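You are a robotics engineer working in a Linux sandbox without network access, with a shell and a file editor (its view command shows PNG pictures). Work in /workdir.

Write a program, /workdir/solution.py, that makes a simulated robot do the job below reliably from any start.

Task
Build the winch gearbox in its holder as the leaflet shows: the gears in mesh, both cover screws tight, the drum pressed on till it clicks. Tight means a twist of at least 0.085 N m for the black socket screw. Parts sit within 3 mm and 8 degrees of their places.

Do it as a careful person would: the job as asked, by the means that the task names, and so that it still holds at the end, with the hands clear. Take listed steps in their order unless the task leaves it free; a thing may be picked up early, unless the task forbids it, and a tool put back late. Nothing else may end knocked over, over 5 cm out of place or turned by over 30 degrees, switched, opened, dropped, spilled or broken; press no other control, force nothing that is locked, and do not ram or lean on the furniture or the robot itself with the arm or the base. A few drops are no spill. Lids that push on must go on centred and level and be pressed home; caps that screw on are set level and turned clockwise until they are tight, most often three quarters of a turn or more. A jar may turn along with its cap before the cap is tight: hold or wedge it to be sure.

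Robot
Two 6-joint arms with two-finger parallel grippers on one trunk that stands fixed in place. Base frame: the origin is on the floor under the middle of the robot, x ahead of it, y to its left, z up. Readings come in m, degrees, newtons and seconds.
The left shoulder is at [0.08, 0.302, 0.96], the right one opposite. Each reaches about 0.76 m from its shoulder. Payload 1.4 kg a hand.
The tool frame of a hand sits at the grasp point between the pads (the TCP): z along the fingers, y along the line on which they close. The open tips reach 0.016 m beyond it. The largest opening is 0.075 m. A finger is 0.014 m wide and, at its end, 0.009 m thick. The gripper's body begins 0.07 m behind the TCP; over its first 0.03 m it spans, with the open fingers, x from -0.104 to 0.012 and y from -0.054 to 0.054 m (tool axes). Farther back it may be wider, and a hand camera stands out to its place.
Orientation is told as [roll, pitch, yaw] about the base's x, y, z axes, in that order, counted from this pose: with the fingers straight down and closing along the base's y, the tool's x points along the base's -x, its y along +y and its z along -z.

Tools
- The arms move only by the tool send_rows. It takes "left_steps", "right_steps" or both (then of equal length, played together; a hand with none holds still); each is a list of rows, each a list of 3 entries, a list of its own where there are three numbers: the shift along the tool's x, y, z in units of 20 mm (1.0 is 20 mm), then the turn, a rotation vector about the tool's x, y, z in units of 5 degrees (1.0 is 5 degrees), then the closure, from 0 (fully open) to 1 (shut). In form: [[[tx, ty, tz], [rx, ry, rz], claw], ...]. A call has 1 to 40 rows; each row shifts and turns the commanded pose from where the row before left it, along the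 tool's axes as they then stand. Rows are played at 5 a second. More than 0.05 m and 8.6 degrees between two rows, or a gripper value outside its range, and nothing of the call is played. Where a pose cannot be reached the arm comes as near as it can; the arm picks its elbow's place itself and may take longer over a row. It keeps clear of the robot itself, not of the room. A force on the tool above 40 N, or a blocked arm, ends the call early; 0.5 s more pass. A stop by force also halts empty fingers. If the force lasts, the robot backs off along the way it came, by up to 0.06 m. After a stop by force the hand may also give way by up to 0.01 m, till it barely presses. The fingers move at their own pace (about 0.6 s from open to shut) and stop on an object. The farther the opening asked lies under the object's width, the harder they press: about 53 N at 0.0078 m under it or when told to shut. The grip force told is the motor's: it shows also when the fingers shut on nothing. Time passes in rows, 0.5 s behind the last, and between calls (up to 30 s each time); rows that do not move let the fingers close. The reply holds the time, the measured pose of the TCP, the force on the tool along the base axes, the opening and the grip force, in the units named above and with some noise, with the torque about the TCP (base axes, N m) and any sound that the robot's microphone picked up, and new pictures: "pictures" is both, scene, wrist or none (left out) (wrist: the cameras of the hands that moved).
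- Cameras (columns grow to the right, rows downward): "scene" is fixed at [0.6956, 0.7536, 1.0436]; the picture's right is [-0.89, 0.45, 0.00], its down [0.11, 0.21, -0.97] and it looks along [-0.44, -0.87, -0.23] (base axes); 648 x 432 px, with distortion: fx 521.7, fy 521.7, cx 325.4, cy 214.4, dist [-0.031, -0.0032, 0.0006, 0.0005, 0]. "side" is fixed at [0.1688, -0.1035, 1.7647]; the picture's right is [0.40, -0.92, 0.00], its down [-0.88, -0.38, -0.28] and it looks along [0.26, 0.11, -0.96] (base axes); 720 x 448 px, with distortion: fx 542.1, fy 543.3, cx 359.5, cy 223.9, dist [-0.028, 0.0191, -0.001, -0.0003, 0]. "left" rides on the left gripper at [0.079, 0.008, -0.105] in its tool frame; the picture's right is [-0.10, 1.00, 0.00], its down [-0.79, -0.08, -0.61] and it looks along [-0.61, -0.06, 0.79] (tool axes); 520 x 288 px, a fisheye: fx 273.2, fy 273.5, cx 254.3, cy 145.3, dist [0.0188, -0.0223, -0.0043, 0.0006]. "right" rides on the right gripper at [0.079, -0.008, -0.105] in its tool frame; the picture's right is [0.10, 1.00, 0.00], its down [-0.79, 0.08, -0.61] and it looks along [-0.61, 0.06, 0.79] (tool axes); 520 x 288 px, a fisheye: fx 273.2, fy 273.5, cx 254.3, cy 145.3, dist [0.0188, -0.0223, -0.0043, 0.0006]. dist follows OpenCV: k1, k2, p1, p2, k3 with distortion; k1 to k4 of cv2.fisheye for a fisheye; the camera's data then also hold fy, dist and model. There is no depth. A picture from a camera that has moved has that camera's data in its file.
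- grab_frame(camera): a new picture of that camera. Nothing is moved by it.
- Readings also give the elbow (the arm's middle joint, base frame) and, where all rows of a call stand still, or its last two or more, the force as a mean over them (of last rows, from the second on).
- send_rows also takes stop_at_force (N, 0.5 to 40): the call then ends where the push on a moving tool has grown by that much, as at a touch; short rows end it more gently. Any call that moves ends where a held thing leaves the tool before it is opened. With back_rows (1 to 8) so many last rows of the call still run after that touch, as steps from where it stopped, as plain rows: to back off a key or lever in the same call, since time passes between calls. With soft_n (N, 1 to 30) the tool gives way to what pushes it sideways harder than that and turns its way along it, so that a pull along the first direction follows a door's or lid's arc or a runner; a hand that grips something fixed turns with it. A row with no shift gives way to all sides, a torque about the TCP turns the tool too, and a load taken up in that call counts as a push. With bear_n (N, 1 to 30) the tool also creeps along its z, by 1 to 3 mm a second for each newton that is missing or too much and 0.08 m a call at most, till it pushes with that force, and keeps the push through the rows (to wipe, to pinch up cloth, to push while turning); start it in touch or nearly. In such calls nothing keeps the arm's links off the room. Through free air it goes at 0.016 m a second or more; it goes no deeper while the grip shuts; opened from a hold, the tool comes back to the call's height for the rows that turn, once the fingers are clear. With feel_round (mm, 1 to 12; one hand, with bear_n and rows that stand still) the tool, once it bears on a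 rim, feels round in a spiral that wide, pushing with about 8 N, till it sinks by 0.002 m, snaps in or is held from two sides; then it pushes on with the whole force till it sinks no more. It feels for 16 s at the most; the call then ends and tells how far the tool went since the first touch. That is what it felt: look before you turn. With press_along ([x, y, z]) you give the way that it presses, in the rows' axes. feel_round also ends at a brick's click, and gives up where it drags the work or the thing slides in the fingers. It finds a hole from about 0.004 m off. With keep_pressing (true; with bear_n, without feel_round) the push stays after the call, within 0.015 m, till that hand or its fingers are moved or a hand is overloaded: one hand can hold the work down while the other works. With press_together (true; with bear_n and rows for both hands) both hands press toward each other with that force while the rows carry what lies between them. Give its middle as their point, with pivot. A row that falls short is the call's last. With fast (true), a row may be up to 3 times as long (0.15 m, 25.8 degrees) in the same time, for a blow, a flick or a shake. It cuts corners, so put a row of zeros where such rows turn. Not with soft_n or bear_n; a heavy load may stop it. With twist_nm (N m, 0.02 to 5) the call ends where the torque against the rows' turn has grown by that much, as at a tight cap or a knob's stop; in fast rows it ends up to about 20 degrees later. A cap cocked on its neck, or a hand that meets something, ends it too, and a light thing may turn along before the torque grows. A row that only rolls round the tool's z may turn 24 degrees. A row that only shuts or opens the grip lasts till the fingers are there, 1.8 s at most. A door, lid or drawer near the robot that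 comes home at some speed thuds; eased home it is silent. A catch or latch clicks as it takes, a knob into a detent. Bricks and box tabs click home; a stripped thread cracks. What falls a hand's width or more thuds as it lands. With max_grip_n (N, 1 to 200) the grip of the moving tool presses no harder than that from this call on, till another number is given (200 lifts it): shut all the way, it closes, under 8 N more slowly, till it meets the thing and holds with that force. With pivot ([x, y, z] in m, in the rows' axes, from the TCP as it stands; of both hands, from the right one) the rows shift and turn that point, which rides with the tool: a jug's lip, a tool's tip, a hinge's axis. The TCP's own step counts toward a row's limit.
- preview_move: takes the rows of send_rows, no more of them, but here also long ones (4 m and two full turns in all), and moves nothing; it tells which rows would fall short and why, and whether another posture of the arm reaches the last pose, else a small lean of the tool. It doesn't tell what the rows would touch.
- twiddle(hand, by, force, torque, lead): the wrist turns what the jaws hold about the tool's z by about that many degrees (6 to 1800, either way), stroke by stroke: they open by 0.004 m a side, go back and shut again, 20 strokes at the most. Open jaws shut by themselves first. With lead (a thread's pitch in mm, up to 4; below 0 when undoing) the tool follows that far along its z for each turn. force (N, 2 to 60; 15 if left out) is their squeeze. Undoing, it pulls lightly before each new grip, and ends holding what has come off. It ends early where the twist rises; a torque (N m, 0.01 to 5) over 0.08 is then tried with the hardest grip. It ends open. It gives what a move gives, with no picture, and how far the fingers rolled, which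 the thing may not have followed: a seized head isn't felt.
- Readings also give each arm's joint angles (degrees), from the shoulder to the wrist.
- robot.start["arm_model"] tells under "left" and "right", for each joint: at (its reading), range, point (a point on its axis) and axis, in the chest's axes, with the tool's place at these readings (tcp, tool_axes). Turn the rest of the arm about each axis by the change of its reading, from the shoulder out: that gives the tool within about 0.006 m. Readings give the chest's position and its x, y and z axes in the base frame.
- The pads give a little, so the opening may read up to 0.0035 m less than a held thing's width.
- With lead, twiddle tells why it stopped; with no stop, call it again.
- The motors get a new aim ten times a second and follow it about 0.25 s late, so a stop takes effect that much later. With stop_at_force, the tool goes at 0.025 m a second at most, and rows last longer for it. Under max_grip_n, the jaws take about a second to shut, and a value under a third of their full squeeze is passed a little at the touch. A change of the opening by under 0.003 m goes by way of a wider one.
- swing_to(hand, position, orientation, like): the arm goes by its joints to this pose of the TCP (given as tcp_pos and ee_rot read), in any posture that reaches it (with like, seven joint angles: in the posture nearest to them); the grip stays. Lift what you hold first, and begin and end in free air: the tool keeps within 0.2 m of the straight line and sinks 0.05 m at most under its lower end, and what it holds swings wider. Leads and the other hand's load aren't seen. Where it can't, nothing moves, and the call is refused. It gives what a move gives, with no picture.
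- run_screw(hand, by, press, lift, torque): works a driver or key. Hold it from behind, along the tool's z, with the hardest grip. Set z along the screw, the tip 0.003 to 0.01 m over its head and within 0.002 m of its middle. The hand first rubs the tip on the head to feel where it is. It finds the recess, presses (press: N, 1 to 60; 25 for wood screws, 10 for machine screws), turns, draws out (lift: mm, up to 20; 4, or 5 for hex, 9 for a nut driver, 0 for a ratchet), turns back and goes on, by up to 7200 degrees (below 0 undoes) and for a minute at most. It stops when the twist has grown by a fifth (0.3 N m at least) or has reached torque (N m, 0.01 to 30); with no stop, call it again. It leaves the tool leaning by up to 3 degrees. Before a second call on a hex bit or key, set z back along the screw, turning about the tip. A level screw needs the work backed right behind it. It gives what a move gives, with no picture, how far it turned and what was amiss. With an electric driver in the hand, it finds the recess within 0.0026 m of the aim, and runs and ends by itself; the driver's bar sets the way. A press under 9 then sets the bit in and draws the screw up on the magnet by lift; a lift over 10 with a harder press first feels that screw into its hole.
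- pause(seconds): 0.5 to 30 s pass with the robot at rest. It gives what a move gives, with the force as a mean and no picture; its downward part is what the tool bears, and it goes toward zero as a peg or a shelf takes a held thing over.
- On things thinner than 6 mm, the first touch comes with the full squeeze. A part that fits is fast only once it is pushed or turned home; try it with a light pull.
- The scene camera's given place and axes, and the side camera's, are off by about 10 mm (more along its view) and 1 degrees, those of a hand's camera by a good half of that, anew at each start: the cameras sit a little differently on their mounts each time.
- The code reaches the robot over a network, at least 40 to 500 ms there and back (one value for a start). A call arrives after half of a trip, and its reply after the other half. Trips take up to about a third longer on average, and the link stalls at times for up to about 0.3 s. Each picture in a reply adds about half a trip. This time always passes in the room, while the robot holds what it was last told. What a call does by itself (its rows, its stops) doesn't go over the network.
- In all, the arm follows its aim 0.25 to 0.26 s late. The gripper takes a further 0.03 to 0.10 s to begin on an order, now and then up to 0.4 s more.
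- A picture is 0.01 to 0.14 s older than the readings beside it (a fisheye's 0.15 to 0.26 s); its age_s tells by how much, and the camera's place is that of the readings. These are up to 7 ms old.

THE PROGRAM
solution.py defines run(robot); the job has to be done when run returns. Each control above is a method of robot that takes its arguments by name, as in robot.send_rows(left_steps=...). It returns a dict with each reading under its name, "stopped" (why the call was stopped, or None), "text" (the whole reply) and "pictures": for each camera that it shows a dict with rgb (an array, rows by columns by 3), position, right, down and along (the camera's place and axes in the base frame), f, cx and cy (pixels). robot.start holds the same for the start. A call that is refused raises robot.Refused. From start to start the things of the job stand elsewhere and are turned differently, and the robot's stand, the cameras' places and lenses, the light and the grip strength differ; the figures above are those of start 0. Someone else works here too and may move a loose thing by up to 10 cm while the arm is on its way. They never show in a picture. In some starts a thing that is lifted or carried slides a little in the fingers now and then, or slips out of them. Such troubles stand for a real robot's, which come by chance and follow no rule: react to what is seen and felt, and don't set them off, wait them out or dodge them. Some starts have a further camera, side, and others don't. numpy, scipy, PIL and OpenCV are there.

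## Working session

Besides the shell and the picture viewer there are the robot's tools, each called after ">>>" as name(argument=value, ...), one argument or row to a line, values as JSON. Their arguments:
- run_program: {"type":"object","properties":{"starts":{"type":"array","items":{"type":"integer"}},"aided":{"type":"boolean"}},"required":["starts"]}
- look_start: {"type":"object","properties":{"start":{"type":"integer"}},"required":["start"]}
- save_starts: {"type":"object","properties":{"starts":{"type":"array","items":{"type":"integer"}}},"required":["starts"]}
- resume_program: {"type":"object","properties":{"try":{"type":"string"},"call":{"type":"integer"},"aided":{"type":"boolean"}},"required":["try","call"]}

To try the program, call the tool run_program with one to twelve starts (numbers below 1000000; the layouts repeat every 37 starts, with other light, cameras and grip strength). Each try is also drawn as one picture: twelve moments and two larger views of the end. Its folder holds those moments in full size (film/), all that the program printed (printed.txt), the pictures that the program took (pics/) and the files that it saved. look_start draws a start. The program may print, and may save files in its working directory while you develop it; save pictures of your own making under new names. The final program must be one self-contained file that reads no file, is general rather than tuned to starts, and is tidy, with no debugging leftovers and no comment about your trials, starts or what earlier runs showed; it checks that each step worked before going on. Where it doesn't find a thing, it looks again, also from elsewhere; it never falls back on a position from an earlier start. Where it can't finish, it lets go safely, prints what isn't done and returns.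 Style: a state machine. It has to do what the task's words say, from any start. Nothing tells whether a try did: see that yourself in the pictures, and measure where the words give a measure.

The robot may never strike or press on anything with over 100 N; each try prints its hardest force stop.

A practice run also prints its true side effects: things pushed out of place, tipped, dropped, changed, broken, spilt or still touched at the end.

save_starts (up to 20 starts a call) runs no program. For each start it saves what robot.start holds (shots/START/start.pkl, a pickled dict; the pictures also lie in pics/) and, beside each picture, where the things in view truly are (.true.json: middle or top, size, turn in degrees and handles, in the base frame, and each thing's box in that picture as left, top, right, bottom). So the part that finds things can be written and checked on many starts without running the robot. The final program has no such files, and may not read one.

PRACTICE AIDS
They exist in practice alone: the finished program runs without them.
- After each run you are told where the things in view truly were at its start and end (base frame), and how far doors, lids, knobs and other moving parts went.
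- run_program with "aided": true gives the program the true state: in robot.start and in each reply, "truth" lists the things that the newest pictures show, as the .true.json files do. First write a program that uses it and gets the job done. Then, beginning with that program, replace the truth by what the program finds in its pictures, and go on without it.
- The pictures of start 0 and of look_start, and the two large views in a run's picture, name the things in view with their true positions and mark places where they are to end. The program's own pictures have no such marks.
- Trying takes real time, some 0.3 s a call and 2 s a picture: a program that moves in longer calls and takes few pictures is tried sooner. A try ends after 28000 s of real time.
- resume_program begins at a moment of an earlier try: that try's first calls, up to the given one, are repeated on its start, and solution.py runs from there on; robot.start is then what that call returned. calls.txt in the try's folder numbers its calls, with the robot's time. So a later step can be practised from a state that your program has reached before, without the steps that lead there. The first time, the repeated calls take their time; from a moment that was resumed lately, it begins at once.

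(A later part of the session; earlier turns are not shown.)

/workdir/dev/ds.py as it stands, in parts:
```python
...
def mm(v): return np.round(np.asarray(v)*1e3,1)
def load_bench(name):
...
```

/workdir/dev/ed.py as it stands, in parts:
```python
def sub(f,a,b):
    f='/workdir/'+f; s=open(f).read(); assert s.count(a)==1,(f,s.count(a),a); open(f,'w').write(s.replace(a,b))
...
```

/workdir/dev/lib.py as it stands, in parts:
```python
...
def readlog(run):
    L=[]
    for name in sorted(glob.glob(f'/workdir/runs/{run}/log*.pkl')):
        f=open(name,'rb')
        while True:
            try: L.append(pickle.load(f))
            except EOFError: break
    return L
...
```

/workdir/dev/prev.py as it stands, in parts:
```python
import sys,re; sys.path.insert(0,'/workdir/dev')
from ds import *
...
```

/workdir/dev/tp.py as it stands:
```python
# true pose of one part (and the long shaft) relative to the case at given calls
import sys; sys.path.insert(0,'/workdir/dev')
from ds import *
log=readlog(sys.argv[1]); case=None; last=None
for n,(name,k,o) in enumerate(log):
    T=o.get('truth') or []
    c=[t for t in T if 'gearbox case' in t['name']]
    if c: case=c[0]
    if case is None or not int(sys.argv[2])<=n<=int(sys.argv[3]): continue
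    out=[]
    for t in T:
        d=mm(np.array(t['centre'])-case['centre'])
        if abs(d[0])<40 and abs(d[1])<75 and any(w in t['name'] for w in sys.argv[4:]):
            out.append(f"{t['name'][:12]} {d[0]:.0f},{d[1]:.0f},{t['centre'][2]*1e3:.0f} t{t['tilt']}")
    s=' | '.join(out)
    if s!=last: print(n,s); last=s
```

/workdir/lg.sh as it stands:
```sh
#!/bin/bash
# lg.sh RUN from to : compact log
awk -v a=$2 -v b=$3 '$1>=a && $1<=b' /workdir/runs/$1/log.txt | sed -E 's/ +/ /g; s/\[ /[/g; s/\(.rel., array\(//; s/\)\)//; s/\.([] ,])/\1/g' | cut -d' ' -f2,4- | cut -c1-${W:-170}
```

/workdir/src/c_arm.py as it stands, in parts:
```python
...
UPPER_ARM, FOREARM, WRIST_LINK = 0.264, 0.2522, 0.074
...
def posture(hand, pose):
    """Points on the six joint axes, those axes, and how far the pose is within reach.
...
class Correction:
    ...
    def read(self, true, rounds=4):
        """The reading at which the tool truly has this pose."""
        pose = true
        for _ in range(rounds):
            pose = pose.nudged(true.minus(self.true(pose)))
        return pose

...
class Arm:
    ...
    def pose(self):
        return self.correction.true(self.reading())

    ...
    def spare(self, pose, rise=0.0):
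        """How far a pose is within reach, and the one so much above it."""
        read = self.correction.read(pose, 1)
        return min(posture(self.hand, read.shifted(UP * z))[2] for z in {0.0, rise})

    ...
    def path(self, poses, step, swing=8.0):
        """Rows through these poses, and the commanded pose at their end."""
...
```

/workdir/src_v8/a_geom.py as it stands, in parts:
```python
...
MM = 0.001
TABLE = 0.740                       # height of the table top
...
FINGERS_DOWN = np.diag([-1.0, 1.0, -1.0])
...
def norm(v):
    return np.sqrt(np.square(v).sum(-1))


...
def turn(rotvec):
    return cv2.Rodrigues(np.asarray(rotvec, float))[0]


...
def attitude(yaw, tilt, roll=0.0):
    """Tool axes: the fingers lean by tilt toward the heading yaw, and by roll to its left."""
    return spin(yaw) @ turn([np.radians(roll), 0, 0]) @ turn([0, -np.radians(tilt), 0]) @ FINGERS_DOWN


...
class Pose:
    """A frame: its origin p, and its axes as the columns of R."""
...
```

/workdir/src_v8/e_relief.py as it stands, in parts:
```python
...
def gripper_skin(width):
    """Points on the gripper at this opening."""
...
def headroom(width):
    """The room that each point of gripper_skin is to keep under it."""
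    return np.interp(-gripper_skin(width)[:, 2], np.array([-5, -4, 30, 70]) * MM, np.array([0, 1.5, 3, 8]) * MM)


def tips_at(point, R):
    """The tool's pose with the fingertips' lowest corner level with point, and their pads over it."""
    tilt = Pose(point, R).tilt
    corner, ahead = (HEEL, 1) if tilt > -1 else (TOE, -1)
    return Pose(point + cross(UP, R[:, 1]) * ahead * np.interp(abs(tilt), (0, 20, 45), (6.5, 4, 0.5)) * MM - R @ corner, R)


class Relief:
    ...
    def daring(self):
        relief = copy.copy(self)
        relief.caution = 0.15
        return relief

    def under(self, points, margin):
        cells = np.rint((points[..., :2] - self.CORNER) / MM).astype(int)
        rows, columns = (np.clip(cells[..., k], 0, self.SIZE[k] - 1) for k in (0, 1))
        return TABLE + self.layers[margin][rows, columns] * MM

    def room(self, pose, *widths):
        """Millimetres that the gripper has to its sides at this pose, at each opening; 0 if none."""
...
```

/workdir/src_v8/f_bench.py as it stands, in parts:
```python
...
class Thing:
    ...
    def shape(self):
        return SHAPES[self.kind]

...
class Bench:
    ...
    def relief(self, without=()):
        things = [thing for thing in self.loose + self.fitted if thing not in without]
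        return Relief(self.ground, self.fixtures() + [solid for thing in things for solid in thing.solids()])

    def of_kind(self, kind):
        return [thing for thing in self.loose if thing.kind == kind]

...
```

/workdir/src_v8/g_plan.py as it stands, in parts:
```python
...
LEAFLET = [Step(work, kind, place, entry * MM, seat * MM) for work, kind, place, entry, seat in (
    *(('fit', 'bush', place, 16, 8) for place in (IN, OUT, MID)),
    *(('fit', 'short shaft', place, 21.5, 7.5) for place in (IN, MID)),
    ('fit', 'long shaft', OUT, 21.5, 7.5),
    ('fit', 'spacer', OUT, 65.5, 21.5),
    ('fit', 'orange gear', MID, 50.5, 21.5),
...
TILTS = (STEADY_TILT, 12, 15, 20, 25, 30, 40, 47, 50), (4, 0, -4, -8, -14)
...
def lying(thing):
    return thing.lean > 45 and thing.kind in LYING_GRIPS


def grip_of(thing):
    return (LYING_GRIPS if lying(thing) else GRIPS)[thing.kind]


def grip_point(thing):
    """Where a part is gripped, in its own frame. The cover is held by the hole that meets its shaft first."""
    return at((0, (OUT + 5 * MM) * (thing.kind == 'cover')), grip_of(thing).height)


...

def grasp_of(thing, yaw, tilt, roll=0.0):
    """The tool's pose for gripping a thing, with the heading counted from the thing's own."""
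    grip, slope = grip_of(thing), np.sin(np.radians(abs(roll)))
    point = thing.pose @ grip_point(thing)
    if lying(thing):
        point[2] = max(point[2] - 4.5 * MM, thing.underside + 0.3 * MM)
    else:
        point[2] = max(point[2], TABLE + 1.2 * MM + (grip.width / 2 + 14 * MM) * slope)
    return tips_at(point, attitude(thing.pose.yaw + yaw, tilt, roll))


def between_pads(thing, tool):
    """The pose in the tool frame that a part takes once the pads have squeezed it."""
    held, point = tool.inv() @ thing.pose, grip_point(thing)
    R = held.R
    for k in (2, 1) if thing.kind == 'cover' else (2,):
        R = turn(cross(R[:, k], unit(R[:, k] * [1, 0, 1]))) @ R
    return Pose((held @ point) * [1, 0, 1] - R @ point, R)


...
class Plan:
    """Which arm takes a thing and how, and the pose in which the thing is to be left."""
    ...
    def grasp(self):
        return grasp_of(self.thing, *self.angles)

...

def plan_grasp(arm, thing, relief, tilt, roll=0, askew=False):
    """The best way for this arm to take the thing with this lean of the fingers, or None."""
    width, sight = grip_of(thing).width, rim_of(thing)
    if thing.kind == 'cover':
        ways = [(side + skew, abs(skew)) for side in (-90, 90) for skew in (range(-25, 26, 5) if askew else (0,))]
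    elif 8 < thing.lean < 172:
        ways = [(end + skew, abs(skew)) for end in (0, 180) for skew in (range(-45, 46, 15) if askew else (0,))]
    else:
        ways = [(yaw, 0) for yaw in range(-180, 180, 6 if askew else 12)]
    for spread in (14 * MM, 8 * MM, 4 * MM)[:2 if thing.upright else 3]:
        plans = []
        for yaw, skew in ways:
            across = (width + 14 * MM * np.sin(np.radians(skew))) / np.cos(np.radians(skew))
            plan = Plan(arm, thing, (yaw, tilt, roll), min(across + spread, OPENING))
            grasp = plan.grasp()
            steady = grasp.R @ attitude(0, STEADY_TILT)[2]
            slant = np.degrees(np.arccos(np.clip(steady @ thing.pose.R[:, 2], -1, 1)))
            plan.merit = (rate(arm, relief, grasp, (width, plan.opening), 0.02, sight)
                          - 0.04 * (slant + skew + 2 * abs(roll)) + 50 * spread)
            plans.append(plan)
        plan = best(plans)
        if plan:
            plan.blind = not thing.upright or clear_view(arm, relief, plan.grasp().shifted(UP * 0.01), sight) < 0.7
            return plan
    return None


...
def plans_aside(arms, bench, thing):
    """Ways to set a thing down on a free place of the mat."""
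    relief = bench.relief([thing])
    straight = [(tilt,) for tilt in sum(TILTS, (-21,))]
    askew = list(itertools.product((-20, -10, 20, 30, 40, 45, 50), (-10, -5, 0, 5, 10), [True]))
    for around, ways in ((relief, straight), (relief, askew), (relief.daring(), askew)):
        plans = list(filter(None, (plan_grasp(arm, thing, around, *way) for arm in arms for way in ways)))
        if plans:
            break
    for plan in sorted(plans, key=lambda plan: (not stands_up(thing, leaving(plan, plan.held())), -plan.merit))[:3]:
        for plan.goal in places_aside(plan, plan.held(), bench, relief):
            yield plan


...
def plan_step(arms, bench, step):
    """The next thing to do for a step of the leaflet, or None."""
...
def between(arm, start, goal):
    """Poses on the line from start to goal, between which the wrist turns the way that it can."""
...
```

```bash
cd /workdir; python3 - <<'E'
import sys; sys.path.insert(0,'/workdir/dev')
from ed import *
f='src/g_plan.py'
between(f,"def grasp_of(","def between_pads",'''def grasp_of(thing, yaw, tilt, roll=0.0, shallow=False):
    """The tool's pose for gripping a thing, with the heading counted from the thing's own."""
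    grip, slope = grip_of(thing), np.sin(np.radians(abs(roll)))
    point = thing.pose @ grip_point(thing)
    if lying(thing):
        point[2] = max(point[2] - (2 if shallow else 4.5) * MM, thing.underside + 0.3 * MM)
    else:
        point[2] = max(point[2], TABLE + 1.2 * MM + (grip.width / 2 + 14 * MM) * slope,
                       shallow * (thing.underside + thing.shape.height - 4.5 * MM))
    return tips_at(point, attitude(thing.pose.yaw + yaw, tilt, roll))


''')
sub(f,"def plan_grasp(arm, thing, relief, tilt, roll=0, askew=False):","def plan_grasp(arm, thing, relief, tilt, roll=0, askew=False, shallow=False):")
sub(f,"Plan(arm, thing, (yaw, tilt, roll), min","Plan(arm, thing, (yaw, tilt, roll, shallow), min")
between(f,"    straight = [(tilt,)","        plans = list(filter",'''    straight = [(tilt,) for tilt in sum(TILTS, (-21,))]
    askew, shallow = (list(itertools.product((-20, -10, 20, 30, 40, 45, 50), (-10, -5, 0, 5, 10), [True], [tips]))
                      for tips in (False, True))
    for around, ways in ((relief, straight), (relief, askew), (relief.daring(), askew + shallow)):
''')
sub(f,"- 0.04 * (slant + skew + 2 * abs(roll)) + 50 * spread)","- 0.04 * (slant + skew + 2 * abs(roll)) - shallow + 50 * spread)")
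E
cat > /tmp/p.py <<'E'
import sys,time; sys.path.insert(0,'/workdir/dev')
from ds import *
for name,step in (('039_start72_452',LEAFLET[-1]),('038_start65_89',LEAFLET[7])):
  B,A,S=load_bench(name); t0=time.time()
  for k in range(3):
    p=plan_step(A,B,step)
    if not p: print('none'); break
    g=p.grasp(); r=p.arm.correction.read(g); print(p.arm.hand,p.angles,mm(p.opening),p.step is not None,p.merit,p.blind,mm(p.arm.spare(g)),mm(r.p),round(r.yaw),round(r.tilt),time.time()-t0); p.arm.barred.append(g)
E
python3 /tmp/p.py
```

```text
left (0, -10, 0, True) 44.0 False -0.32107103434571915 True 9.7 [183.6 140.6 776.8] 1 -12 27.940746545791626
left (-18, -10, -10, True) 44.0 False -2.633021974547702 True 3.2 [184.3 142.4 776.7] -17 -12 62.128392696380615
left (18, -20, 0, True) 38.0 False -4.448799979990348 True 3.0 [185.4 140.5 778.5] 19 -22 98.18876552581787
none
```

```bash
cd /workdir; cat > /tmp/p.py <<'E'
import sys,time; sys.path.insert(0,'/workdir/dev')
from ds import *
B,A,S=load_bench('038_start65_89'); t=B.of_kind('orange gear')[0]; a=A[0]; rel=B.relief([t]); print(mm(t.pose.p),t.pose.yaw,mm(a.correction.terms[16:]),mm(B.case.p),[(x.kind,mm(x.pose.p)) for x in B.loose if x.pose.p[0]<.3])
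for sh in (False,True):
  for tilt in (-20,-14,-8,-4,0,4,8):
    o=''
    for yaw in range(-36,49,6):
        g=grasp_of(t,yaw,tilt,0,sh); o+=f' {yaw}:{a.spare(g,.02)*1e3:.0f}/{rel.room(g,.018,.026)}/{rel.daring().room(g,.018,.026)}'
    print(tilt,o)
for yaw,tilt in ((6,-8),(12,-4),(12,-14),(0,0),(-12,-10)):
    g=grasp_of(t,yaw,tilt,0,True); P=g@gripper_skin(.026); bad=P[:,2]-.15*headroom(.026)<rel.under(P,1); print(yaw,tilt,mm(P[bad][::max(1,bad.sum()//5)]).tolist(),mm(rel.under(P,1)[bad][::max(1,bad.sum()//5)]))
E
python3 /tmp/p.py
```

```text
Traceback (most recent call last):
  File "/tmp/p.py", line 3, in <module>
    B,A,S=load_bench('038_start65_89'); t=B.of_kind('orange gear')[0]; a=A[0]; rel=B.relief([t]); print(mm(t.pose.p),t.pose.yaw,mm(a.correction.terms[16:]),mm(B.case.p),[(x.kind,mm(x.pose.p)) for x in B.loose if x.pose.p[0]<.3])
                                          ~~~~~~~~~~~~~~~~~~~~~~~~^^^
IndexError: list index out of range
```

```bash
cd /workdir; grep "case \[" runs/039_start65/log.txt | head -1 | cut -c1-500; python3 dev/bench_at.py 039_start65 35 | tail -1; sed -i 's/038_start65_89/039_start65_35/' /tmp/p.py; python3 /tmp/p.py
```

```text
  35   89.9    case [280.3 100.2 740. ] 0.01 block [410.8 240.8 740. ] cover [427 -54 750] long shaft [411 258 748] short shaft [413 326 748] short shaft [412 292 748] blue gear [516  14 740] drum [311 -53 740] orange gear [184 145 740] pinion [ 231 -104  740] bush [292 315 740] bush [478 398 740] spacer [352 107 740] bush [518 183 740] screw [533 244 740] screw [502 -33 740]
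[183.8 144.8 740. ] -0.0 [12.5 -3.3 -0.6] [280.3 100.2 740. ] [('orange gear', array([183.8, 144.8, 740. ])), ('pinion', array([ 231.2, -104.4,  740. ])), ('bush', array([291.5, 314.6, 740. ]))]
-20  -36:-11/1/3 -30:-8/0/1 -24:-5/1/1 -18:-2/0/0 -12:1/0/0 -6:5/0/0 0:6/0/0 6:4/0/0 12:2/0/0 18:-0/0/0 24:-3/0/0 30:-5/0/0 36:-7/0/0 42:-9/2/3 48:-10/5/5
-14  -36:-11/8/8 -30:-9/8/12 -24:-5/3/5 -18:-2/0/0 -12:1/0/0 -6:4/0/0 0:6/0/0 6:3/0/0 12:1/0/0 18:-1/0/0 24:-3/0/0 30:-5/0/0 36:-7/0/0 42:-9/3/5 48:-12/2/2
-8  -36:-12/0/3 -30:-9/0/8 -24:-6/0/12 -18:-3/0/12 -12:0/0/12 -6:4/0/12 0:5/0/12 6:3/0/12 12:1/0/12 18:-2/0/12 24:-4/0/12 30:-6/0/8 36:-9/0/3 42:-12/0/0 48:-15/0/0
-4  -36:-14/0/0 -30:-10/0/3 -24:-6/0/8 -18:-3/0/12 -12:-0/0/12 -6:3/0/12 0:5/0/12 6:2/0/12 12:0/0/12 18:-2/0/12 24:-5/0/8 30:-8/0/3 36:-11/0/0 42:-14/0/0 48:-17/0/0
0  -36:-15/0/0 -30:-12/0/0 -24:-8/0/0 -18:-4/0/0 -12:0/0/0 -6:4/0/0 0:5/0/0 6:3/0/0 12:-0/0/0 18:-4/0/0 24:-7/0/0 30:-10/0/0 36:-13/0/0 42:-16/0/0 48:-19/0/0
4  -36:-18/0/0 -30:-14/0/0 -24:-10/0/0 -18:-7/0/0 -12:-3/0/0 -6:1/0/0 0:4/0/0 6:0/0/0 12:-3/0/0 18:-7/0/0 24:-10/0/0 30:-13/0/0 36:-16/0/0 42:-19/0/0 48:-21/0/0
8  -36:-20/0/0 -30:-17/0/0 -24:-13/0/0 -18:-10/0/0 -12:-6/0/0 -6:-2/0/0 0:0/0/0 6:-3/0/0 12:-7/0/0 18:-10/0/0 24:-13/0/0 30:-16/0/0 36:-19/0/0 42:-22/0/0 48:-24/0/0
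-20  -36:-11/3/5 -30:-8/1/2 -24:-5/1/1 -18:-2/0/0 -12:1/0/0 -6:5/0/0 0:6/0/0 6:4/0/0 12:2/0/0 18:-0/0/0 24:-3/0/0 30:-5/0/0 36:-7/0/0 42:-8/3/3 48:-10/5/5
-14  -36:-11/8/8 -30:-9/12/12 -24:-5/5/8 -18:-2/0/0 -12:1/0/0 -6:4/0/0 0:6/0/0 6:3/0/0 12:1/0/0 18:-1/0/0 24:-3/0/0 30:-5/0/0 36:-7/0/2 42:-9/5/5 48:-12/2/2
-8  -36:-12/3/3 -30:-9/8/8 -24:-6/12/12 -18:-3/12/12 -12:0/12/12 -6:4/12/12 0:5/12/12 6:3/12/12 12:1/12/12 18:-2/12/12 24:-4/12/12 30:-6/8/8 36:-9/3/3 42:-12/0/0 48:-15/0/0
-4  -36:-14/0/0 -30:-10/0/3 -24:-6/0/8 -18:-3/0/12 -12:0/0/12 -6:3/0/12 0:5/0/12 6:2/0/12 12:0/0/12 18:-2/0/12 24:-5/0/8 30:-8/0/3 36:-11/0/0 42:-14/0/0 48:-17/0/0
0  -36:-15/0/0 -30:-12/0/0 -24:-8/0/5 -18:-4/0/8 -12:1/0/12 -6:4/0/12 0:5/0/12 6:3/0/12 12:-0/0/12 18:-4/0/8 24:-7/0/5 30:-10/0/0 36:-13/0/0 42:-16/0/0 48:-19/0/0
4  -36:-18/0/0 -30:-14/0/0 -24:-10/0/0 -18:-6/0/0 -12:-3/0/0 -6:1/0/0 0:4/0/0 6:0/0/0 12:-3/0/0 18:-7/0/0 24:-10/0/0 30:-13/0/0 36:-16/0/0 42:-19/0/0 48:-21/0/0
8  -36:-20/0/0 -30:-17/0/0 -24:-13/0/0 -18:-10/0/0 -12:-6/0/0 -6:-2/0/0 0:0/0/0 6:-3/0/0 12:-7/0/0 18:-10/0/0 24:-13/0/0 30:-16/0/0 36:-19/0/0 42:-22/0/0 48:-24/0/0
6 -8 [] []
12 -4 [] []
12 -14 [[275.3, 151.0, 782.3]] [782.]
0 0 [] []
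-12 -10 [] []
```

```bash
cd /workdir; python3 - <<'E'
import sys; sys.path.insert(0,'/workdir/dev')
from ed import *
f='src/g_plan.py'
between(f,"    askew, shallow = (list(","    for around, ways",'''    askew = list(itertools.product((-20, -10, 20, 30, 40, 45, 50), (-10, -5, 0, 5, 10), [True]))
    shallow = [(tilt, 0, True, True) for tilt, in straight]
''')
E
cat > /tmp/p.py <<'E'
import sys,time; sys.path.insert(0,'/workdir/dev')
from ds import *
for name,step in (('039_start72_452',LEAFLET[-1]),('039_start65_35',LEAFLET[7])):
  B,A,S=load_bench(name); t0=time.time()
  for k in range(2):
    p=plan_step(A,B,step)
    if not p: print('none'); break
    g=p.grasp(); r=p.arm.correction.read(g); print(p.arm.hand,p.angles,mm(p.opening),p.step is not None,p.merit,p.blind,mm(p.arm.spare(g)),mm(r.p),round(r.yaw),round(r.tilt),time.time()-t0); p.arm.barred.append(g)
E
python3 /tmp/p.py;  W=170 ./lg.sh 039_start22 255 370 | grep -v "look views_from" | cut -c1-175
```

```text
left (0, 0, 0, True) 44.0 False 0.8103081166212588 True 9.8 [183.1 141.  774.6] 0 -2 19.047950744628906
none
right (168, 47, 0, False) 32.0 False -0.2727029944979922 False 5.8 [198.3 132.5 771.5] 169 48 2.0591468811035156
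right (-36, -14, 0, False) 32.0 False -1.3231124037349629 True 5.0 [193.  131.7 767. ] -35 -14 3.8786346912384033
255 passes touch 2 [-0.5, -0.5, 38.8] F [-0 0 2] w 46.00 STOP 
256 hop move 3 [-1.1, -1.4, 40.6] F [1 2 -1] w 46.00 
257 passes sink touch 4 [-0.1, -0.5, 38.2] F [-2 -2 2] w 46.00 
258 passes touch 2 [-0.2, -0.5, 37.3] F [-2 -3 3] w 46.00 
259 hop move 3 [0.1, 0.2, 41.2] F [-4 -6 -0] w 46.00 
260 passes sink touch 5 [-0.7, -0.9, 36.1] F [1 2 0] w 46.00 
261 seat sink touch 8 [-0.5, -1 , 30.3] F [1 0 1] w 46.00 STOP 
262 let_go set_opening 2 [-0.2, -0.7, 30.6] F [-3 -3 0] w 55.50 
262 == inspect blue gear
263 rise shift 8 [439.8 15.7 818 ] F [4 5 -0] w 55.50 
264 look inspect [-1.7 1.8 -0.3] 
264 see_case [440.5 40.6 740 ] d [-0 -0 0 0.1 0 0 ] share 0.59 
264 inspect [440.1 19 771.5] d [-0.3 -0.4 -0 -0.4 0.5 1 ] share 0.41 ([0.429, 0.03, 0.775], 0, -1.0)
264 shaft_top [-1.3 2.3 0 ] 0.69 ([0.43, 0.03, 0.777], 2, -134.0)
264 likeness 0.85
264 == choose cover
264 plan cover [580.9 -35.8 750 ] right (-90, 40, 0) 68.00 goal [449 203 740] 30 ASIDE 3.40 tilt 40
264 == approach cover
265 go_toward move 20 [577.9 -25.1 781.8] F [-5 -2 -1] w 68.30 
266 look approach [-8.2 -1.6 0.8] 
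266 see_thing [586.1 -36.3 750 ] d [-0 -0 0.1 5.2 -0.6 0 ] share 0.45 ([0.581, -0.027, 0.753], 0, -83.0)
266 likeness 0.76
266 == grip cover
267 STOP stopped in row 6 (right hand): the force on the tool passed its limit at 40 N (the readings are from after the stop); th
267 descend move 6 [592.3 -10.7 786.9] F [2 -0 -3] w 68.30 STOP stops so far: 1, the hardest at 40 N
267 !! TROUBLE the hand met something on the way down to the cover
267 == recover cover
268 recover set_opening 2 [596.1 -9.6 792.5] F [8 3 -1] w 68.30 stops so far: 1, the hardest at 40 N
268 == search cover
269 go_toward move 26 [490.1 -119.4 877.7] F [-7 -4 -3] w 75.00 stops so far: 1, the hardest at 40 N
270 go_toward move 8 [484.2 -124.4 882.2] F [-10 -5 -4] w 75.00 right hand out of reach, approached as far as the arm can: row 6 (row 6: joint 4 at its end (1 is at the s
271 go_toward move 8 [429.2 -163.6 899.8] F [-1 1 -2] w 75.00 right hand out of reach, approached as far as the arm can: row 6 (row 6: joint 4 at its end (1 is at the sho
273 go_toward move 14 [443.3 -154.3 892.2] F [-9 -2 -4] w 75.00 right hand out of reach, approached as far as the arm can: row 4 (row 4: joint 4 at its end (1 is at the s
274 go_toward move 13 [503 -105.9 871.5] F [4 1 -5] w 75.00 stops so far: 1, the hardest at 40 N
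276 go_toward move 34 [469.1 -125.3 874.5] F [-6 -4 -5] w 75.00 right hand out of reach, approached as far as the arm can: row 14 (row 14: joint 4 at its end (1 is at the
277 go_toward move 24 [459.8 -128.9 888.1] F [3 1 -2] w 75.00 right hand out of reach, approached as far as the arm can: row 17 (row 17: joint 4 at its end (1 is at the s
278 go_toward move 9 [494.4 -111.3 887.8] F [-10 -7 -4] w 75.00 right hand out of reach, approached as far as the arm can: row 7 (row 7: joint 4 at its end (1 is at the s
279 found cover [593.3 -32.3 753 ] 7 0 ([0.583, -0.022, 0.753], 0, -83.0) examine
279 == examine cover
280 go_toward move 38 [498.7 -110.6 884.1] F [-3 -3 -3] w 75.00 right hand out of reach, approached as far as the arm can: row 4 (row 4: joint 4 at its end (1 is at the s
281 go_toward move 39 [506.6 -96.8 821.2] F [7 2 -1] w 75.00 stops so far: 1, the hardest at 40 N
282 go_toward move 9 [543.4 -72.9 824.6] F [-6 -3 -1] w 75.00 stops so far: 1, the hardest at 40 N
284 go_toward move 24 [556.8 -58.3 815.5] F [3 1 -0] w 75.00 stops so far: 1, the hardest at 40 N
285 go_toward move 7 [572 -49.1 814.5] F [8 4 0] w 75.00 stops so far: 1, the hardest at 40 N
286 see_thing [605.2 -26.8 750 ] d [0 -0 0.1 -0.1 0.2 0 ] share 0.65 UNLOCATED ([0.583, -0.022, 0.753], 0, -83.0)
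286 likeness 0.91
286 see_thing [602.8 -26.7 750 ] d [-0 0 0.1 -2.4 0.1 -0 ] share 0.32 ([0.583, -0.022, 0.753], 0, -83.0)
286 likeness 0.73
286 found cover [602.8 -26.7 753 ] 7 0 ([0.583, -0.022, 0.753], 0, -83.0) choose
286 == choose cover
286 plan cover [602.8 -26.7 750 ] right (85, 30, -10) 69.40 goal [497 -141 740] 30 ASIDE 3.34 tilt 30
286 == approach cover
287 go_toward move 22 [601.3 -47.6 792.6] F [1 -0 2] w 69.00 stops so far: 1, the hardest at 40 N
288 look approach [-0.6 1 2.3] 
288 see_thing [604.4 -22.9 750 ] d [0 0 -0.4 1.5 3.7 -0 ] share 0.26 ([0.583, -0.022, 0.753], 0, -83.0)
288 likeness 0.60
288 == grip cover
289 descend move 6 [601.1 -47.5 777.8] F [1 -0 4] w 69.00 stops so far: 1, the hardest at 40 N
290 look grip [-0.2 1 0.9] 
290 see_thing [601.8 -25.4 750 ] d [-0 -0 -0.2 -1.1 1.3 0 ] share 0.24 ([0.583, -0.022, 0.753], 0, -83.0)
290 likeness 0.71
291 descend move 4 [601.4 -46.1 776.2] F [2 0 13] w 68.90 stops so far: 1, the hardest at 40 N
292 close_on set_opening 2 [600.8 -44.7 771.7] F [-3 -1 7] w 0.10 stops so far: 1, the hardest at 40 N
292 !! TROUBLE the fingers stand 0 mm apart on the cover
292 == recover cover
293 recover set_opening 2 [604 -46.8 769.6] F [-4 -2 3] w 69.30 stops so far: 1, the hardest at 40 N
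293 == search cover
294 go_toward move 25 [472.2 -129.3 867.2] F [6 2 -1] w 74.80 stops so far: 1, the hardest at 40 N
295 go_toward move 7 [477.2 -124.9 873.5] F [0 -0 -1] w 74.80 stops so far: 1, the hardest at 40 N
296 go_toward move 8 [468.3 -138.3 884.7] F [-10 -5 -5] w 74.80 right hand out of reach, approached as far as the arm can: row 6 (row 6: joint 4 at its end (1 is at the s
298 go_toward move 14 [473.9 -136.2 882.1] F [-10 -5 -6] w 74.80 right hand out of reach, approached as far as the arm can: row 3 (row 3: joint 4 at its end (1 is at the 
299 go_toward move 20 [473.1 -134.9 881.6] F [-9 -3 -4] w 74.80 right hand out of reach, approached as far as the arm can: row 4 (row 4: joint 4 at its end (1 is at the s
300 go_toward move 13 [489.8 -125.9 889.7] F [-10 -3 -5] w 74.80 right hand out of reach, approached as far as the arm can: row 11 (row 11: joint 4 at its end (1 is at th
302 go_toward move 34 [487.5 -125.8 884.2] F [2 0 -4] w 74.80 right hand out of reach, approached as far as the arm can: row 4 (row 4: joint 4 at its end (1 is at the sho
303 go_toward move 32 [488.2 -123.9 884.2] F [-5 -1 -4] w 74.80 right hand out of reach, approached as far as the arm can: row 4 (row 4: joint 4 at its end (1 is at the s
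304 go_toward move 32 [461.5 -123.6 898.2] F [-7 -5 -4] w 74.80 right hand out of reach, approached as far as the arm can: row 30 (row 30: joint 4 at its end (1 is at the
305 found cover [621.2 -25.1 743 ] -173 0 ([0.612, -0.017, 0.752], 18, -82.0) examine
305 == examine cover
306 go_toward move 20 [545.9 -77.9 797.3] F [6 3 -0] w 74.80 stops so far: 1, the hardest at 40 N
307 go_toward move 8 [580.5 -56.6 805.7] F [-3 -2 -1] w 74.80 stops so far: 1, the hardest at 40 N
309 go_toward move 30 [553.3 -72.7 816.5] F [5 3 -0] w 74.80 stops so far: 1, the hardest at 40 N
310 see_thing [621.3 -20.8 740 ] d [-0 0 -0.3 0.5 0.1 -0 ] share 0.51 ([0.612, -0.017, 0.752], 18, -82.0)
310 likeness 0.57
310 see_thing [623 -20.2 740 ] d [0 0 0.2 1.7 0.6 0 ] share 0.38 ([0.612, -0.017, 0.752], 18, -82.0)
310 likeness 0.92
310 found cover [623 -20.2 743 ] 8 0 ([0.612, -0.017, 0.752], 18, -82.0) choose
310 == choose cover
310 plan cover [623 -20.2 740 ] right (70, 40, -5) 75.00 goal [497 -141 740] 30 ASIDE 2.12 BLIND tilt 40
310 == approach cover
311 go_toward move 20 [623.4 -43.8 777.5] F [2 1 0] w 74.80 stops so far: 1, the hardest at 40 N
312 look approach [-0.3 0.8 2.4] 
312 == grip cover
313 descend move 4 [622.4 -41.8 770.7] F [-1 -1 2] w 74.80 stops so far: 1, the hardest at 40 N
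314 look grip [-0.1 -0.4 0.2] 
315 descend move 3 [623 -42.1 763.5] F [1 -0 2] w 74.80 stops so far: 1, the hardest at 40 N
316 close_on set_opening 2 [635.5 -33.4 773.3] F [3 1 6] w 5.90 stops so far: 1, the hardest at 40 N
316 !! TROUBLE the fingers stand 6 mm apart on the cover
316 == recover cover
317 recover set_opening 2 [626.1 -39.4 764.2] F [-2 -0 2] w 74.80 stops so far: 1, the hardest at 40 N
317 == search cover
318 go_toward move 26 [486.4 -124.6 871 ] F [-8 -5 -4] w 74.80 stops so far: 1, the hardest at 40 N
319 go_toward move 8 [485.9 -124.2 869.6] F [-5 -4 -5] w 74.80 stops so far: 1, the hardest at 40 N
320 go_toward move 8 [439.7 -161.1 895.6] F [-8 -4 -4] w 74.80 right hand out of reach, approached as far as the arm can: row 6 (row 6: joint 4 at its end (1 is at the sh
322 go_toward move 14 [444.3 -159.5 893.6] F [-8 -4 -5] w 74.80 right hand out of reach, approached as far as the arm can: row 3 (row 3: joint 4 at its end (1 is at the s
323 go_toward move 19 [506.8 -118.9 886.4] F [-11 -3 -6] w 74.80 right hand out of reach, approached as far as the arm can: row 17 (row 17: joint 4 at its end (1 is at th
325 go_toward move 34 [503 -119.3 882.5] F [-13 -4 -6] w 74.80 right hand out of reach, approached as far as the arm can: row 4 (row 4: joint 4 at its end (1 is at the sh
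326 go_toward move 32 [500.6 -120.9 881.1] F [-12 -3 -6] w 74.80 right hand out of reach, approached as far as the arm can: row 4 (row 4: joint 4 at its end (1 is at the 
327 go_toward move 32 [460 -128.6 895.8] F [0 0 -2] w 74.80 right hand out of reach, approached as far as the arm can: row 30 (row 30: joint 4 at its end (1 is at the sho
328 found cover [619 -13.7 753 ] 0 0 ([0.614, -0.005, 0.751], 12, -94.0) examine
328 == examine cover
329 go_toward move 38 [496.8 -96.7 826 ] F [6 3 0] w 74.80 stops so far: 1, the hardest at 40 N
330 go_toward move 8 [531.4 -77.3 824.9] F [1 0 -1] w 74.80 stops so far: 1, the hardest at 40 N
332 go_toward move 24 [580.5 -45.1 820.7] F [-6 -4 -1] w 74.80 stops so far: 1, the hardest at 40 N
333 see_thing [634.1 -15.8 750 ] d [-0 -0 -0 0 0 0] share 0.31 UNLOCATED ([0.614, -0.005, 0.751], 12, -94.0)
333 likeness 0.80
333 see_thing [635.5 -16.5 750 ] d [-0 -0 0.1 1.4 -0.6 -0 ] share 0.27 ([0.614, -0.005, 0.751], 12, -94.0)
333 likeness 0.68
333 found cover [634.1 -15.8 753 ] -9 0 ([0.614, -0.005, 0.751], 12, -94.0) choose
333 == choose cover
333 plan cover [634.1 -15.8 750 ] right (65, 40, 0) 75.00 goal [497 -141 740] 29 ASIDE 3.18 tilt 40
333 == approach cover
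334 go_toward move 14 [628 -36.9 785.7] F [1 -0 2] w 74.80 stops so far: 1, the hardest at 40 N
335 look approach [1.7 1.1 2.6] 
335 see_thing [635.4 -16.5 750 ] d [0 -0 -0.1 1.3 -0.6 0 ] share 0.23 ([0.614, -0.005, 0.751], 12, -94.0)
335 likeness 0.69
335 == grip cover
336 descend move 4 [627.3 -37.4 777.8] F [1 -0 1] w 74.80 stops so far: 1, the hardest at 40 N
337 look grip [-0.2 0.6 0 ] 
337 see_thing [632.5 -15.5 750 ] d [-0 0 -0.1 -1.6 0.3 -0 ] share 0.28 ([0.614, -0.005, 0.751], 12, -94.0)
337 likeness 0.73
338 descend move 3 [626.6 -36.4 769.3] F [-1 -1 1] w 74.80 stops so far: 1, the hardest at 40 N
339 close_on set_opening 2 [629.4 -34.9 768.8] F [0 -0 2] w 0.00 stops so far: 1, the hardest at 40 N
339 !! TROUBLE the fingers stand 0 mm apart on the cover
339 == recover cover
340 recover set_opening 2 [626.7 -36 766.1] F [3 1 0] w 75.00 stops so far: 1, the hardest at 40 N
340 == search cover
341 go_toward move 18 [479.3 -127.9 870.8] F [1 1 -1] w 75.00 stops so far: 1, the hardest at 40 N
342 go_toward move 8 [484.1 -126.8 871.3] F [1 0 -2] w 75.00 stops so far: 1, the hardest at 40 N
343 go_toward move 8 [452 -153.2 892 ] F [-7 -4 -4] w 75.00 right hand out of reach, approached as far as the arm can: row 6 (row 6: joint 4 at its end (1 is at the shoul
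345 go_toward move 14 [457.4 -151.2 888.1] F [-9 -4 -4] w 75.00 right hand out of reach, approached as far as the arm can: row 3 (row 3: joint 4 at its end (1 is at the s
346 go_toward move 20 [462.9 -147.3 885.4] F [-10 -4 -4] w 75.00 right hand out of reach, approached as far as the arm can: row 4 (row 4: joint 4 at its end (1 is at the 
347 go_toward move 13 [497.4 -125 884.8] F [-11 -4 -5] w 75.00 right hand out of reach, approached as far as the arm can: row 11 (row 11: joint 4 at its end (1 is at the 
349 go_toward move 34 [494.3 -123.2 880.9] F [1 0 -3] w 75.00 right hand out of reach, approached as far as the arm can: row 5 (row 5: joint 4 at its end (1 is at the sho
350 go_toward move 32 [493.9 -121.8 880.6] F [-2 -1 -2] w 75.00 right hand out of reach, approached as far as the arm can: row 4 (row 4: joint 4 at its end (1 is at the s
351 go_toward move 32 [464.1 -128 897.7] F [1 0 -3] w 75.00 right hand out of reach, approached as far as the arm can: row 30 (row 30: joint 4 at its end (1 is at the sho
352 found cover [657.1 -16.5 743 ] -7 0 ([0.642, -0.009, 0.748], 5, -101.0) examine
352 == examine cover
353 go_toward move 40 [511 -90.9 812.8] F [2 1 1] w 75.00 stops so far: 1, the hardest at 40 N
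354 go_toward move 8 [543 -70.8 810.3] F [6 3 -0] w 75.00 stops so far: 1, the hardest at 40 N
356 go_toward move 17 [591.2 -63 812.8] F [2 -0 2] w 75.00 stops so far: 1, the hardest at 40 N
357 see_thing [659.1 -19.6 740 ] d [-0 -0 -1 -0.4 0.2 0 ] share 0.55 ([0.642, -0.009, 0.748], 5, -101.0)
357 likeness 0.92
357 see_thing [659.5 -19.8 740 ] d [0 -0 1.1 0.4 -0.2 0 ] share 0.40 ([0.642, -0.009, 0.748], 5, -101.0)
357 likeness 0.91
357 found cover [659.5 -19.8 743 ] -4 0 ([0.642, -0.009, 0.748], 5, -101.0) choose
357 == choose cover
357 plan cover [659.5 -19.8 740 ] right (65, 40, -10) 75.00 goal [497 -141 740] 29 ASIDE 1.11 tilt 40
357 == approach cover
358 go_toward move 16 [657.4 -42 794.7] F [-6 -4 6] w 75.00 stops so far: 1, the hardest at 40 N
359 look approach [1.6 0.6 3.4] 
359 see_thing [657.5 -18.9 740 ] d [0 -0 -0.6 -2 0.9 0 ] share 0.28 ([0.642, -0.009, 0.748], 5, -101.0)
359 likeness 0.36
359 == grip cover
360 descend move 7 [662.7 -36.2 785.8] F [-5 -3 12] w 75.00 stops so far: 1, the hardest at 40 N
361 look grip [0.7 0 2.9] 
361 see_thing [659.1 -19.1 740 ] d [-0 0 -0.1 -0.5 0.7 -0 ] share 0.30 ([0.642, -0.009, 0.748], 5, -101.0)
361 likeness 0.00
362 descend move 8 [641.3 -41.3 759.6] F [-1 -2 13] w 74.90 stops so far: 1, the hardest at 40 N
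363 close_on set_opening 2 [636.3 -38 757 ] F [-4 -4 11] w 53.20 stops so far: 1, the hardest at 40 N
364 look close_on [-0.6 1.4 1.9] 
364 == carry cover
365 go_toward move 21 [489.7 -143.5 747.9] F [-1 -1 2] w 53.20 stops so far: 1, the hardest at 40 N
365 == set_down cover
366 set_down sink touch 10 [493.8 -141.1 736.3] F [-1 -1 2] w 53.20 stops so far: 1, the hardest at 40 N
367 let_go set_opening 2 [493.5 -140.9 735.9] F [-2 -2 2] w 61.60 stops so far: 1, the hardest at 40 N
367 == examine cover
368 go_toward move 23 [492.1 -146.9 812.4] F [-0 0 2] w 75.00 stops so far: 1, the hardest at 40 N
370 go_toward move 26 [499.5 -144.7 812.3] F [0 0 1] w 75.00 stops so far: 1, the hardest at 40 N
```

```bash
cd /workdir; cat > /tmp/p.py <<'E'
import sys; sys.path.insert(0,'/workdir/dev')
from ds import *
def reading(o,h):
    ax,ay,az=(turn(v) for v in np.diag(np.radians(o[h+'_ee_rot']))); return Pose(o[h+'_tcp_pos'],az@ay@ax@FINGERS_DOWN)
log=readlog('039_start22')
for n in (264,265,266,267,268,287,288,289,290,291,292,311,313,315,316,334,336,338,339,358,360,362,363):
    name,k,o=log[n]; p=reading(o,'right'); pts,_,sp=posture('right',p); c=[t for t in o.get('truth') or [] if 'gearbox cover' in t['name']]
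    print(n,mm(p.p),round(p.yaw),round(p.tilt),round(p.roll),o['right_joint angles'],'stretch',mm(UPPER_ARM+FOREARM-norm(pts[3]-pts[1])),c and (c[0]['centre'],c[0]['tilt'],c[0]['yaw']))
print(log[267][1]); print(log[267][2]['text'][:700])
E
python3 /tmp/p.py
```

```text
264 [427.5  52.3 825.2] 69 15 -3 [44.9, 55.4, 0.0, 57.8, 52.0, 87.3, -23.8] stretch 37.3 ([0.576, -0.029, 0.753], 0, -83.0)
265 [570.8   1.9 796.1] 98 42 -9 [23.9, 70.1, 0.0, 41.2, 47.0, 52.3, -69.8] stretch 14.8 ([0.581, -0.027, 0.753], 0, -83.0)
266 [570.9   2.  796.2] 98 42 -9 [23.9, 70.1, 0.0, 41.2, 47.0, 52.3, -69.8] stretch 14.6 ([0.581, -0.027, 0.753], 0, -83.0)
267 [589.1  16.4 803.1] 100 48 -13 [22.9, 74.4, 0.0, 34.2, 45.7, 45.9, -73.0] stretch 7.9 ([0.583, -0.022, 0.753], 0, -83.0)
268 [592.1  17.3 809.4] 100 49 -14 [22.9, 73.8, 0.0, 34.4, 45.1, 45.9, -73.0] stretch 8.0 ([0.583, -0.022, 0.753], 0, -83.0)
287 [595.5 -19.5 812.3] 94 32 -19 [25.0, 62.1, 0.0, 53.2, 35.7, 66.9, -68.1] stretch 30.2 ([0.583, -0.022, 0.753], 0, -83.0)
288 [595.5 -19.5 812.3] 94 32 -19 [25.0, 62.1, 0.0, 53.2, 35.7, 66.9, -68.1] stretch 30.2 ([0.583, -0.022, 0.753], 0, -83.0)
289 [596.  -20.4 795.3] 94 32 -19 [24.9, 63.5, 0.0, 54.5, 33.1, 66.9, -68.2] stretch 32.4 ([0.583, -0.022, 0.753], 0, -83.0)
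290 [596.  -20.3 795.4] 94 32 -19 [24.9, 63.4, 0.0, 54.5, 33.1, 66.9, -68.2] stretch 32.4 ([0.583, -0.022, 0.753], 0, -83.0)
291 [596.5 -20.2 792.5] 94 33 -18 [24.6, 64.4, 0.0, 53.5, 33.5, 65.6, -68.0] stretch 30.6 ([0.583, -0.022, 0.753], 0, -83.0)
292 [595.9 -18.7 788. ] 94 33 -18 [24.7, 64.7, 0.0, 53.7, 32.9, 65.5, -67.8] stretch 30.9 ([0.616, -0.017, 0.753], 0, -81.0)
311 [617.6 -18.5 799.2] 79 44 -14 [22.2, 65.1, 0.0, 53.7, 24.5, 61.1, -52.5] stretch 31.2 ([0.612, -0.017, 0.752], 18, -82.0)
313 [616.9 -17.3 789.7] 79 43 -13 [22.3, 66.4, 0.0, 53.3, 24.1, 61.1, -52.5] stretch 30.4 ([0.612, -0.017, 0.752], 18, -82.0)
315 [617.6 -17.2 782.3] 79 43 -13 [22.3, 67.3, 0.0, 53.3, 23.2, 61.1, -52.5] stretch 30.4 ([0.612, -0.017, 0.752], 18, -82.0)
316 [629.3  -8.9 794.7] 79 47 -17 [22.3, 67.0, 0.0, 53.4, 19.2, 59.9, -52.8] stretch 30.8 ([0.63, -0.008, 0.767], 82, -102.0)
334 [621.7 -11.9 809.6] 58 47 -7 [23.8, 62.2, 0.0, 58.8, 15.4, 70.1, -28.6] stretch 39.3 ([0.614, -0.005, 0.751], 12, -94.0)
336 [619.5 -13.4 798.7] 58 46 -6 [23.8, 63.0, 0.0, 59.4, 14.8, 70.1, -28.6] stretch 40.3 ([0.614, -0.005, 0.751], 12, -94.0)
338 [619.1 -12.9 790.1] 58 46 -6 [23.9, 63.9, 0.0, 59.6, 13.9, 70.3, -28.7] stretch 40.4 ([0.617, -0.005, 0.751], 12, -94.0)
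339 [621.7 -11.5 790.1] 58 47 -7 [23.9, 64.2, 0.0, 59.5, 12.8, 70.2, -28.8] stretch 40.6 ([0.632, -0.004, 0.748], 4, -106.0)
358 [649.8 -17.4 821.8] 60 47 -18 [24.1, 63.4, 0.0, 55.8, 13.2, 74.9, -37.3] stretch 34.2 ([0.642, -0.009, 0.748], 5, -101.0)
360 [653.3 -12.1 810.3] 60 47 -19 [24.4, 65.4, 0.0, 55.3, 10.8, 75.2, -37.5] stretch 33.5 ([0.642, -0.009, 0.748], 5, -101.0)
362 [633.1 -16.6 779.9] 62 44 -14 [24.1, 66.8, 0.0, 56.5, 13.7, 72.6, -36.9] stretch 35.4 ([0.642, -0.009, 0.748], 5, -101.0)
363 [628.4 -13.2 777.3] 63 44 -12 [24.2, 66.9, 0.0, 56.5, 14.1, 71.3, -36.2] stretch 35.2 ([0.64, 0.001, 0.747], 4, -115.0)
{'right_steps': [[[0.048545544916403505, -0.15708807376143968, 0.03460576604376597], [-0.004158118446501663, 0.016209542490984725, -0.01665939526694328], np.float64(0.09333333333333327)], [[0.04872491845774179, -0.15702992686381254, 0.03461757188507064], [-0.004158118446501663, 0.016209542490984725, -0.01665939526694328], np.float64(0.09333333333333327)], [[0.0489041903840427, -0.1569715235993167, 0.03462965253328989], [-0.004158118446501663, 0.016209542490984725, -0.01665939526694328], np.float64(0.09333333333333327)], [[0.04908335993408677, -0.15691286421594258, 0.034642007937127205], [-0.004158118446501663, 0.016209542490984725, -0.01665939526694328], np.float64(0.09333333333333327)], [[0.09256086647828343, 0.023457293023040893, 0.10530975164194378], [0.00022878311400138817, -0.0002832346493392892, 0.00012194527765551396], np.float64(0.09333333333333327)], [[0.09256371900553594, 0.023458410491312698, 0.10530699545211873], [0.00022878311400138817, -0.0002832346493392892, 0.00012194527765551396], np.float64(0.09333333333333327)]], 'stop_at_force': 18}
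t: 618.9
left_tcp_pos: [0.2294, 0.4369, 0.9507]
left_ee_rot: [-0.1, 2.5, -1.0]
left_wrist_force: [0.0, -0.4, -0.7]
left_wrist_torque: [0.0, -0.02, 0.03]
left_gripper_width: 0.0181
left_gripper_force: 0.1
left_joint angles: [-31.7, -1.7, 0.0, 113.4, 70.4, 91.3, -32.7]
left_elbow: [0.071, 0.3057, 1.2243]
right_tcp_pos: [0.5891, 0.0164, 0.8031]
right_ee_rot: [-19.6, -46.6, 115.0]
right_wrist_force: [1.9, -0.1, -3.0]
right_wrist_torque: [-0.07, 0.01, -0.04]
right_gripper_width: 0.0683
right_gripper_force: 0.1
right_joint angles: [22.9, 74.4, 0.0, 34.2, 45.7, 45.9, -73.0]
right_elbow: [0.3155, -0.1915, 1.0307]
right joints allow a turn about the tool's z of: [10.0, -40.0]
chest position: [0.0003,
```

```bash
cd /workdir; W=130 ./lg.sh 039_start38 258 302 | grep -v "look \|go_toward"; python3 dev/tp.py 039_start38 258 302 blue
```

```text
258 passes sink touch 5 [-2.2, 0.6, 38.7] F [-2 -2 3] w 46.30 
259 passes touch 2 [-2.5, 0.6, 38.5] F [-1 -2 6] w 46.30 
260 hop move 4 [-0.6, -0.1, 42.1] F [0 0 -2] w 46.30 
261 passes sink touch 5 [-0.5, 1 , 39 ] F [-2 -1 3] w 46.30 
262 passes touch 2 [-0.8, 0.9, 38.5] F [2 2 7] w 46.30 
263 hop move 4 [-0.3, 0.6, 41.7] F [3 2 -2] w 46.30 
264 passes sink touch 5 [-0.7, 0.6, 38.2] F [0 1 0] w 46.30 
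265 passes touch 2 [-0.7, 0.8, 37.6] F [0 -0 1] w 46.30 
266 hop move 4 [-1.7, -0.4, 40.9] F [-1 -0 -2] w 46.30 
267 passes sink touch 4 [-1.6, 0.4, 39.1] F [-4 -3 1] w 46.30 
268 passes touch 2 [-1.7, 0.2, 38.1] F [-3 -3 5] w 46.30 
269 hop move 4 [-1 , 1.1, 41.8] F [-2 -1 -2] w 46.30 
270 passes sink touch 5 [-1.5, 1.3, 38.8] F [1 0 4] w 46.30 
271 passes touch 2 [-1.7, 1.2, 38.3] F [3 2 8] w 46.30 
272 let_go set_opening 2 [-1.3, 1.7, 36.8] F [1 0 3] w 55.50 
272 == feel blue gear
273 rise shift 10 [377.6 -21.3 829.5] F [0 -0 -2] w 55.50 
274 feel_over set_opening 2 [378.2 -21.3 831 ] F [2 2 -1] w 8.60 
276 feel_over touch 31 [377.9 -19.8 821.2] F [-1 -2 2] w 8.60 STOP 
277 rise shift 2 [377.2 -19.4 824 ] F [1 0 -1] w 8.60 
277 == take_again blue gear
278 take_again set_opening 2 [377.2 -19.8 824.9] F [1 0 -1] w 55.60 
279 descend move 5 [378.7 -20.3 814.6] F [-1 -1 1] w 55.60 
280 close_on set_opening 2 [379.2 -20.4 814.2] F [-0 0 1] w 4.20 
280 !! TROUBLE the fingers stand 4 mm apart on the blue gear
280 == recover blue gear
281 recover set_opening 2 [378.6 -20.6 812.7] F [-1 -1 0] w 62.20 
281 == feel blue gear
282 rise shift 6 [379 -20.1 833.1] F [2 2 -1] w 62.20 
283 feel_over set_opening 2 [379.1 -19.5 834.2] F [-1 -1 -1] w 8.10 
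285 feel_over touch 31 [378.6 -22.7 820.9] F [1 -1 3] w 8.10 STOP 
286 rise shift 2 [380 -21.3 825.1] F [1 1 -1] w 8.10 
286 == take_again blue gear
287 take_again set_opening 2 [380.1 -21.6 825.6] F [-1 -1 -1] w 55.10 
288 descend move 4 [380.5 -20.7 815.2] F [-0 -1 2] w 55.10 
289 close_on set_opening 2 [380.4 -21 814.4] F [0 0 2] w 4.40 
289 !! TROUBLE the fingers stand 4 mm apart on the blue gear
289 == recover blue gear
290 recover set_opening 2 [380.4 -21.1 814.5] F [1 1 1] w 62.20 
290 == feel blue gear
291 rise shift 6 [379.5 -21.1 831.1] F [0 0 -1] w 62.20 
292 feel_over set_opening 2 [379.5 -20.4 833.6] F [1 1 -0] w 9.00 
294 feel_over touch 31 [378.1 -22.9 795.3] F [-0 -1 2] w 9.00 STOP 
295 rise shift 2 [378.6 -23.2 798.8] F [0 0 -2] w 9.00 
295 == choose cover
295 plan cover [474.2 -160.5 750 ] right (90, 4, 0) 68.00 goal [380 -0 782.7] 90 step 9.84 tilt 4
295 == approach cover
297 see_thing [474.2 -160.2 750 ] d [-0 -0 0 0 0.2 -0 ] share 0.65 ([0.474, -0.16, 0.753], 0, -124.0)
297 likeness 0.90
297 == grip cover
298 descend move 3 [463.9 -175 774.9] F [0 -0 1] w 68.10 
299 see_thing [474.2 -160.2 750 ] d [-0 -0 -0 0 -0 -0] share 0.66 ([0.474, -0.16, 0.753], 0, -124.0)
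299 likeness 0.91
300 descend move 3 [465.5 -173.3 768 ] F [-1 -1 1] w 68.10 
301 close_on set_opening 2 [464.6 -173.5 766.6] F [-1 -1 1] w 53.20 
302 == carry cover
258 blue output  -2,-21,783 t4
260 blue output  -1,-21,785 t4
261 blue output  -1,-21,783 t4
263 blue output  0,-22,785 t4
264 blue output  -1,-21,782 t4
265 blue output  0,-21,782 t4
266 blue output  -3,-21,785 t4
267 blue output  -2,-22,783 t4
269 blue output  -1,-21,785 t4
270 blue output  -1,-22,783 t4
272 blue output  -1,-22,775 t0
276 blue output  0,-22,775 t0
280 blue output  -2,-21,775 t0
285 blue output  -2,-22,775 t1
286 blue output  -2,-22,775 t0
289 blue output  -1,-22,775 t0
294 blue output  -1,-23,775 t4
295 blue output  0,-22,775 t0
```

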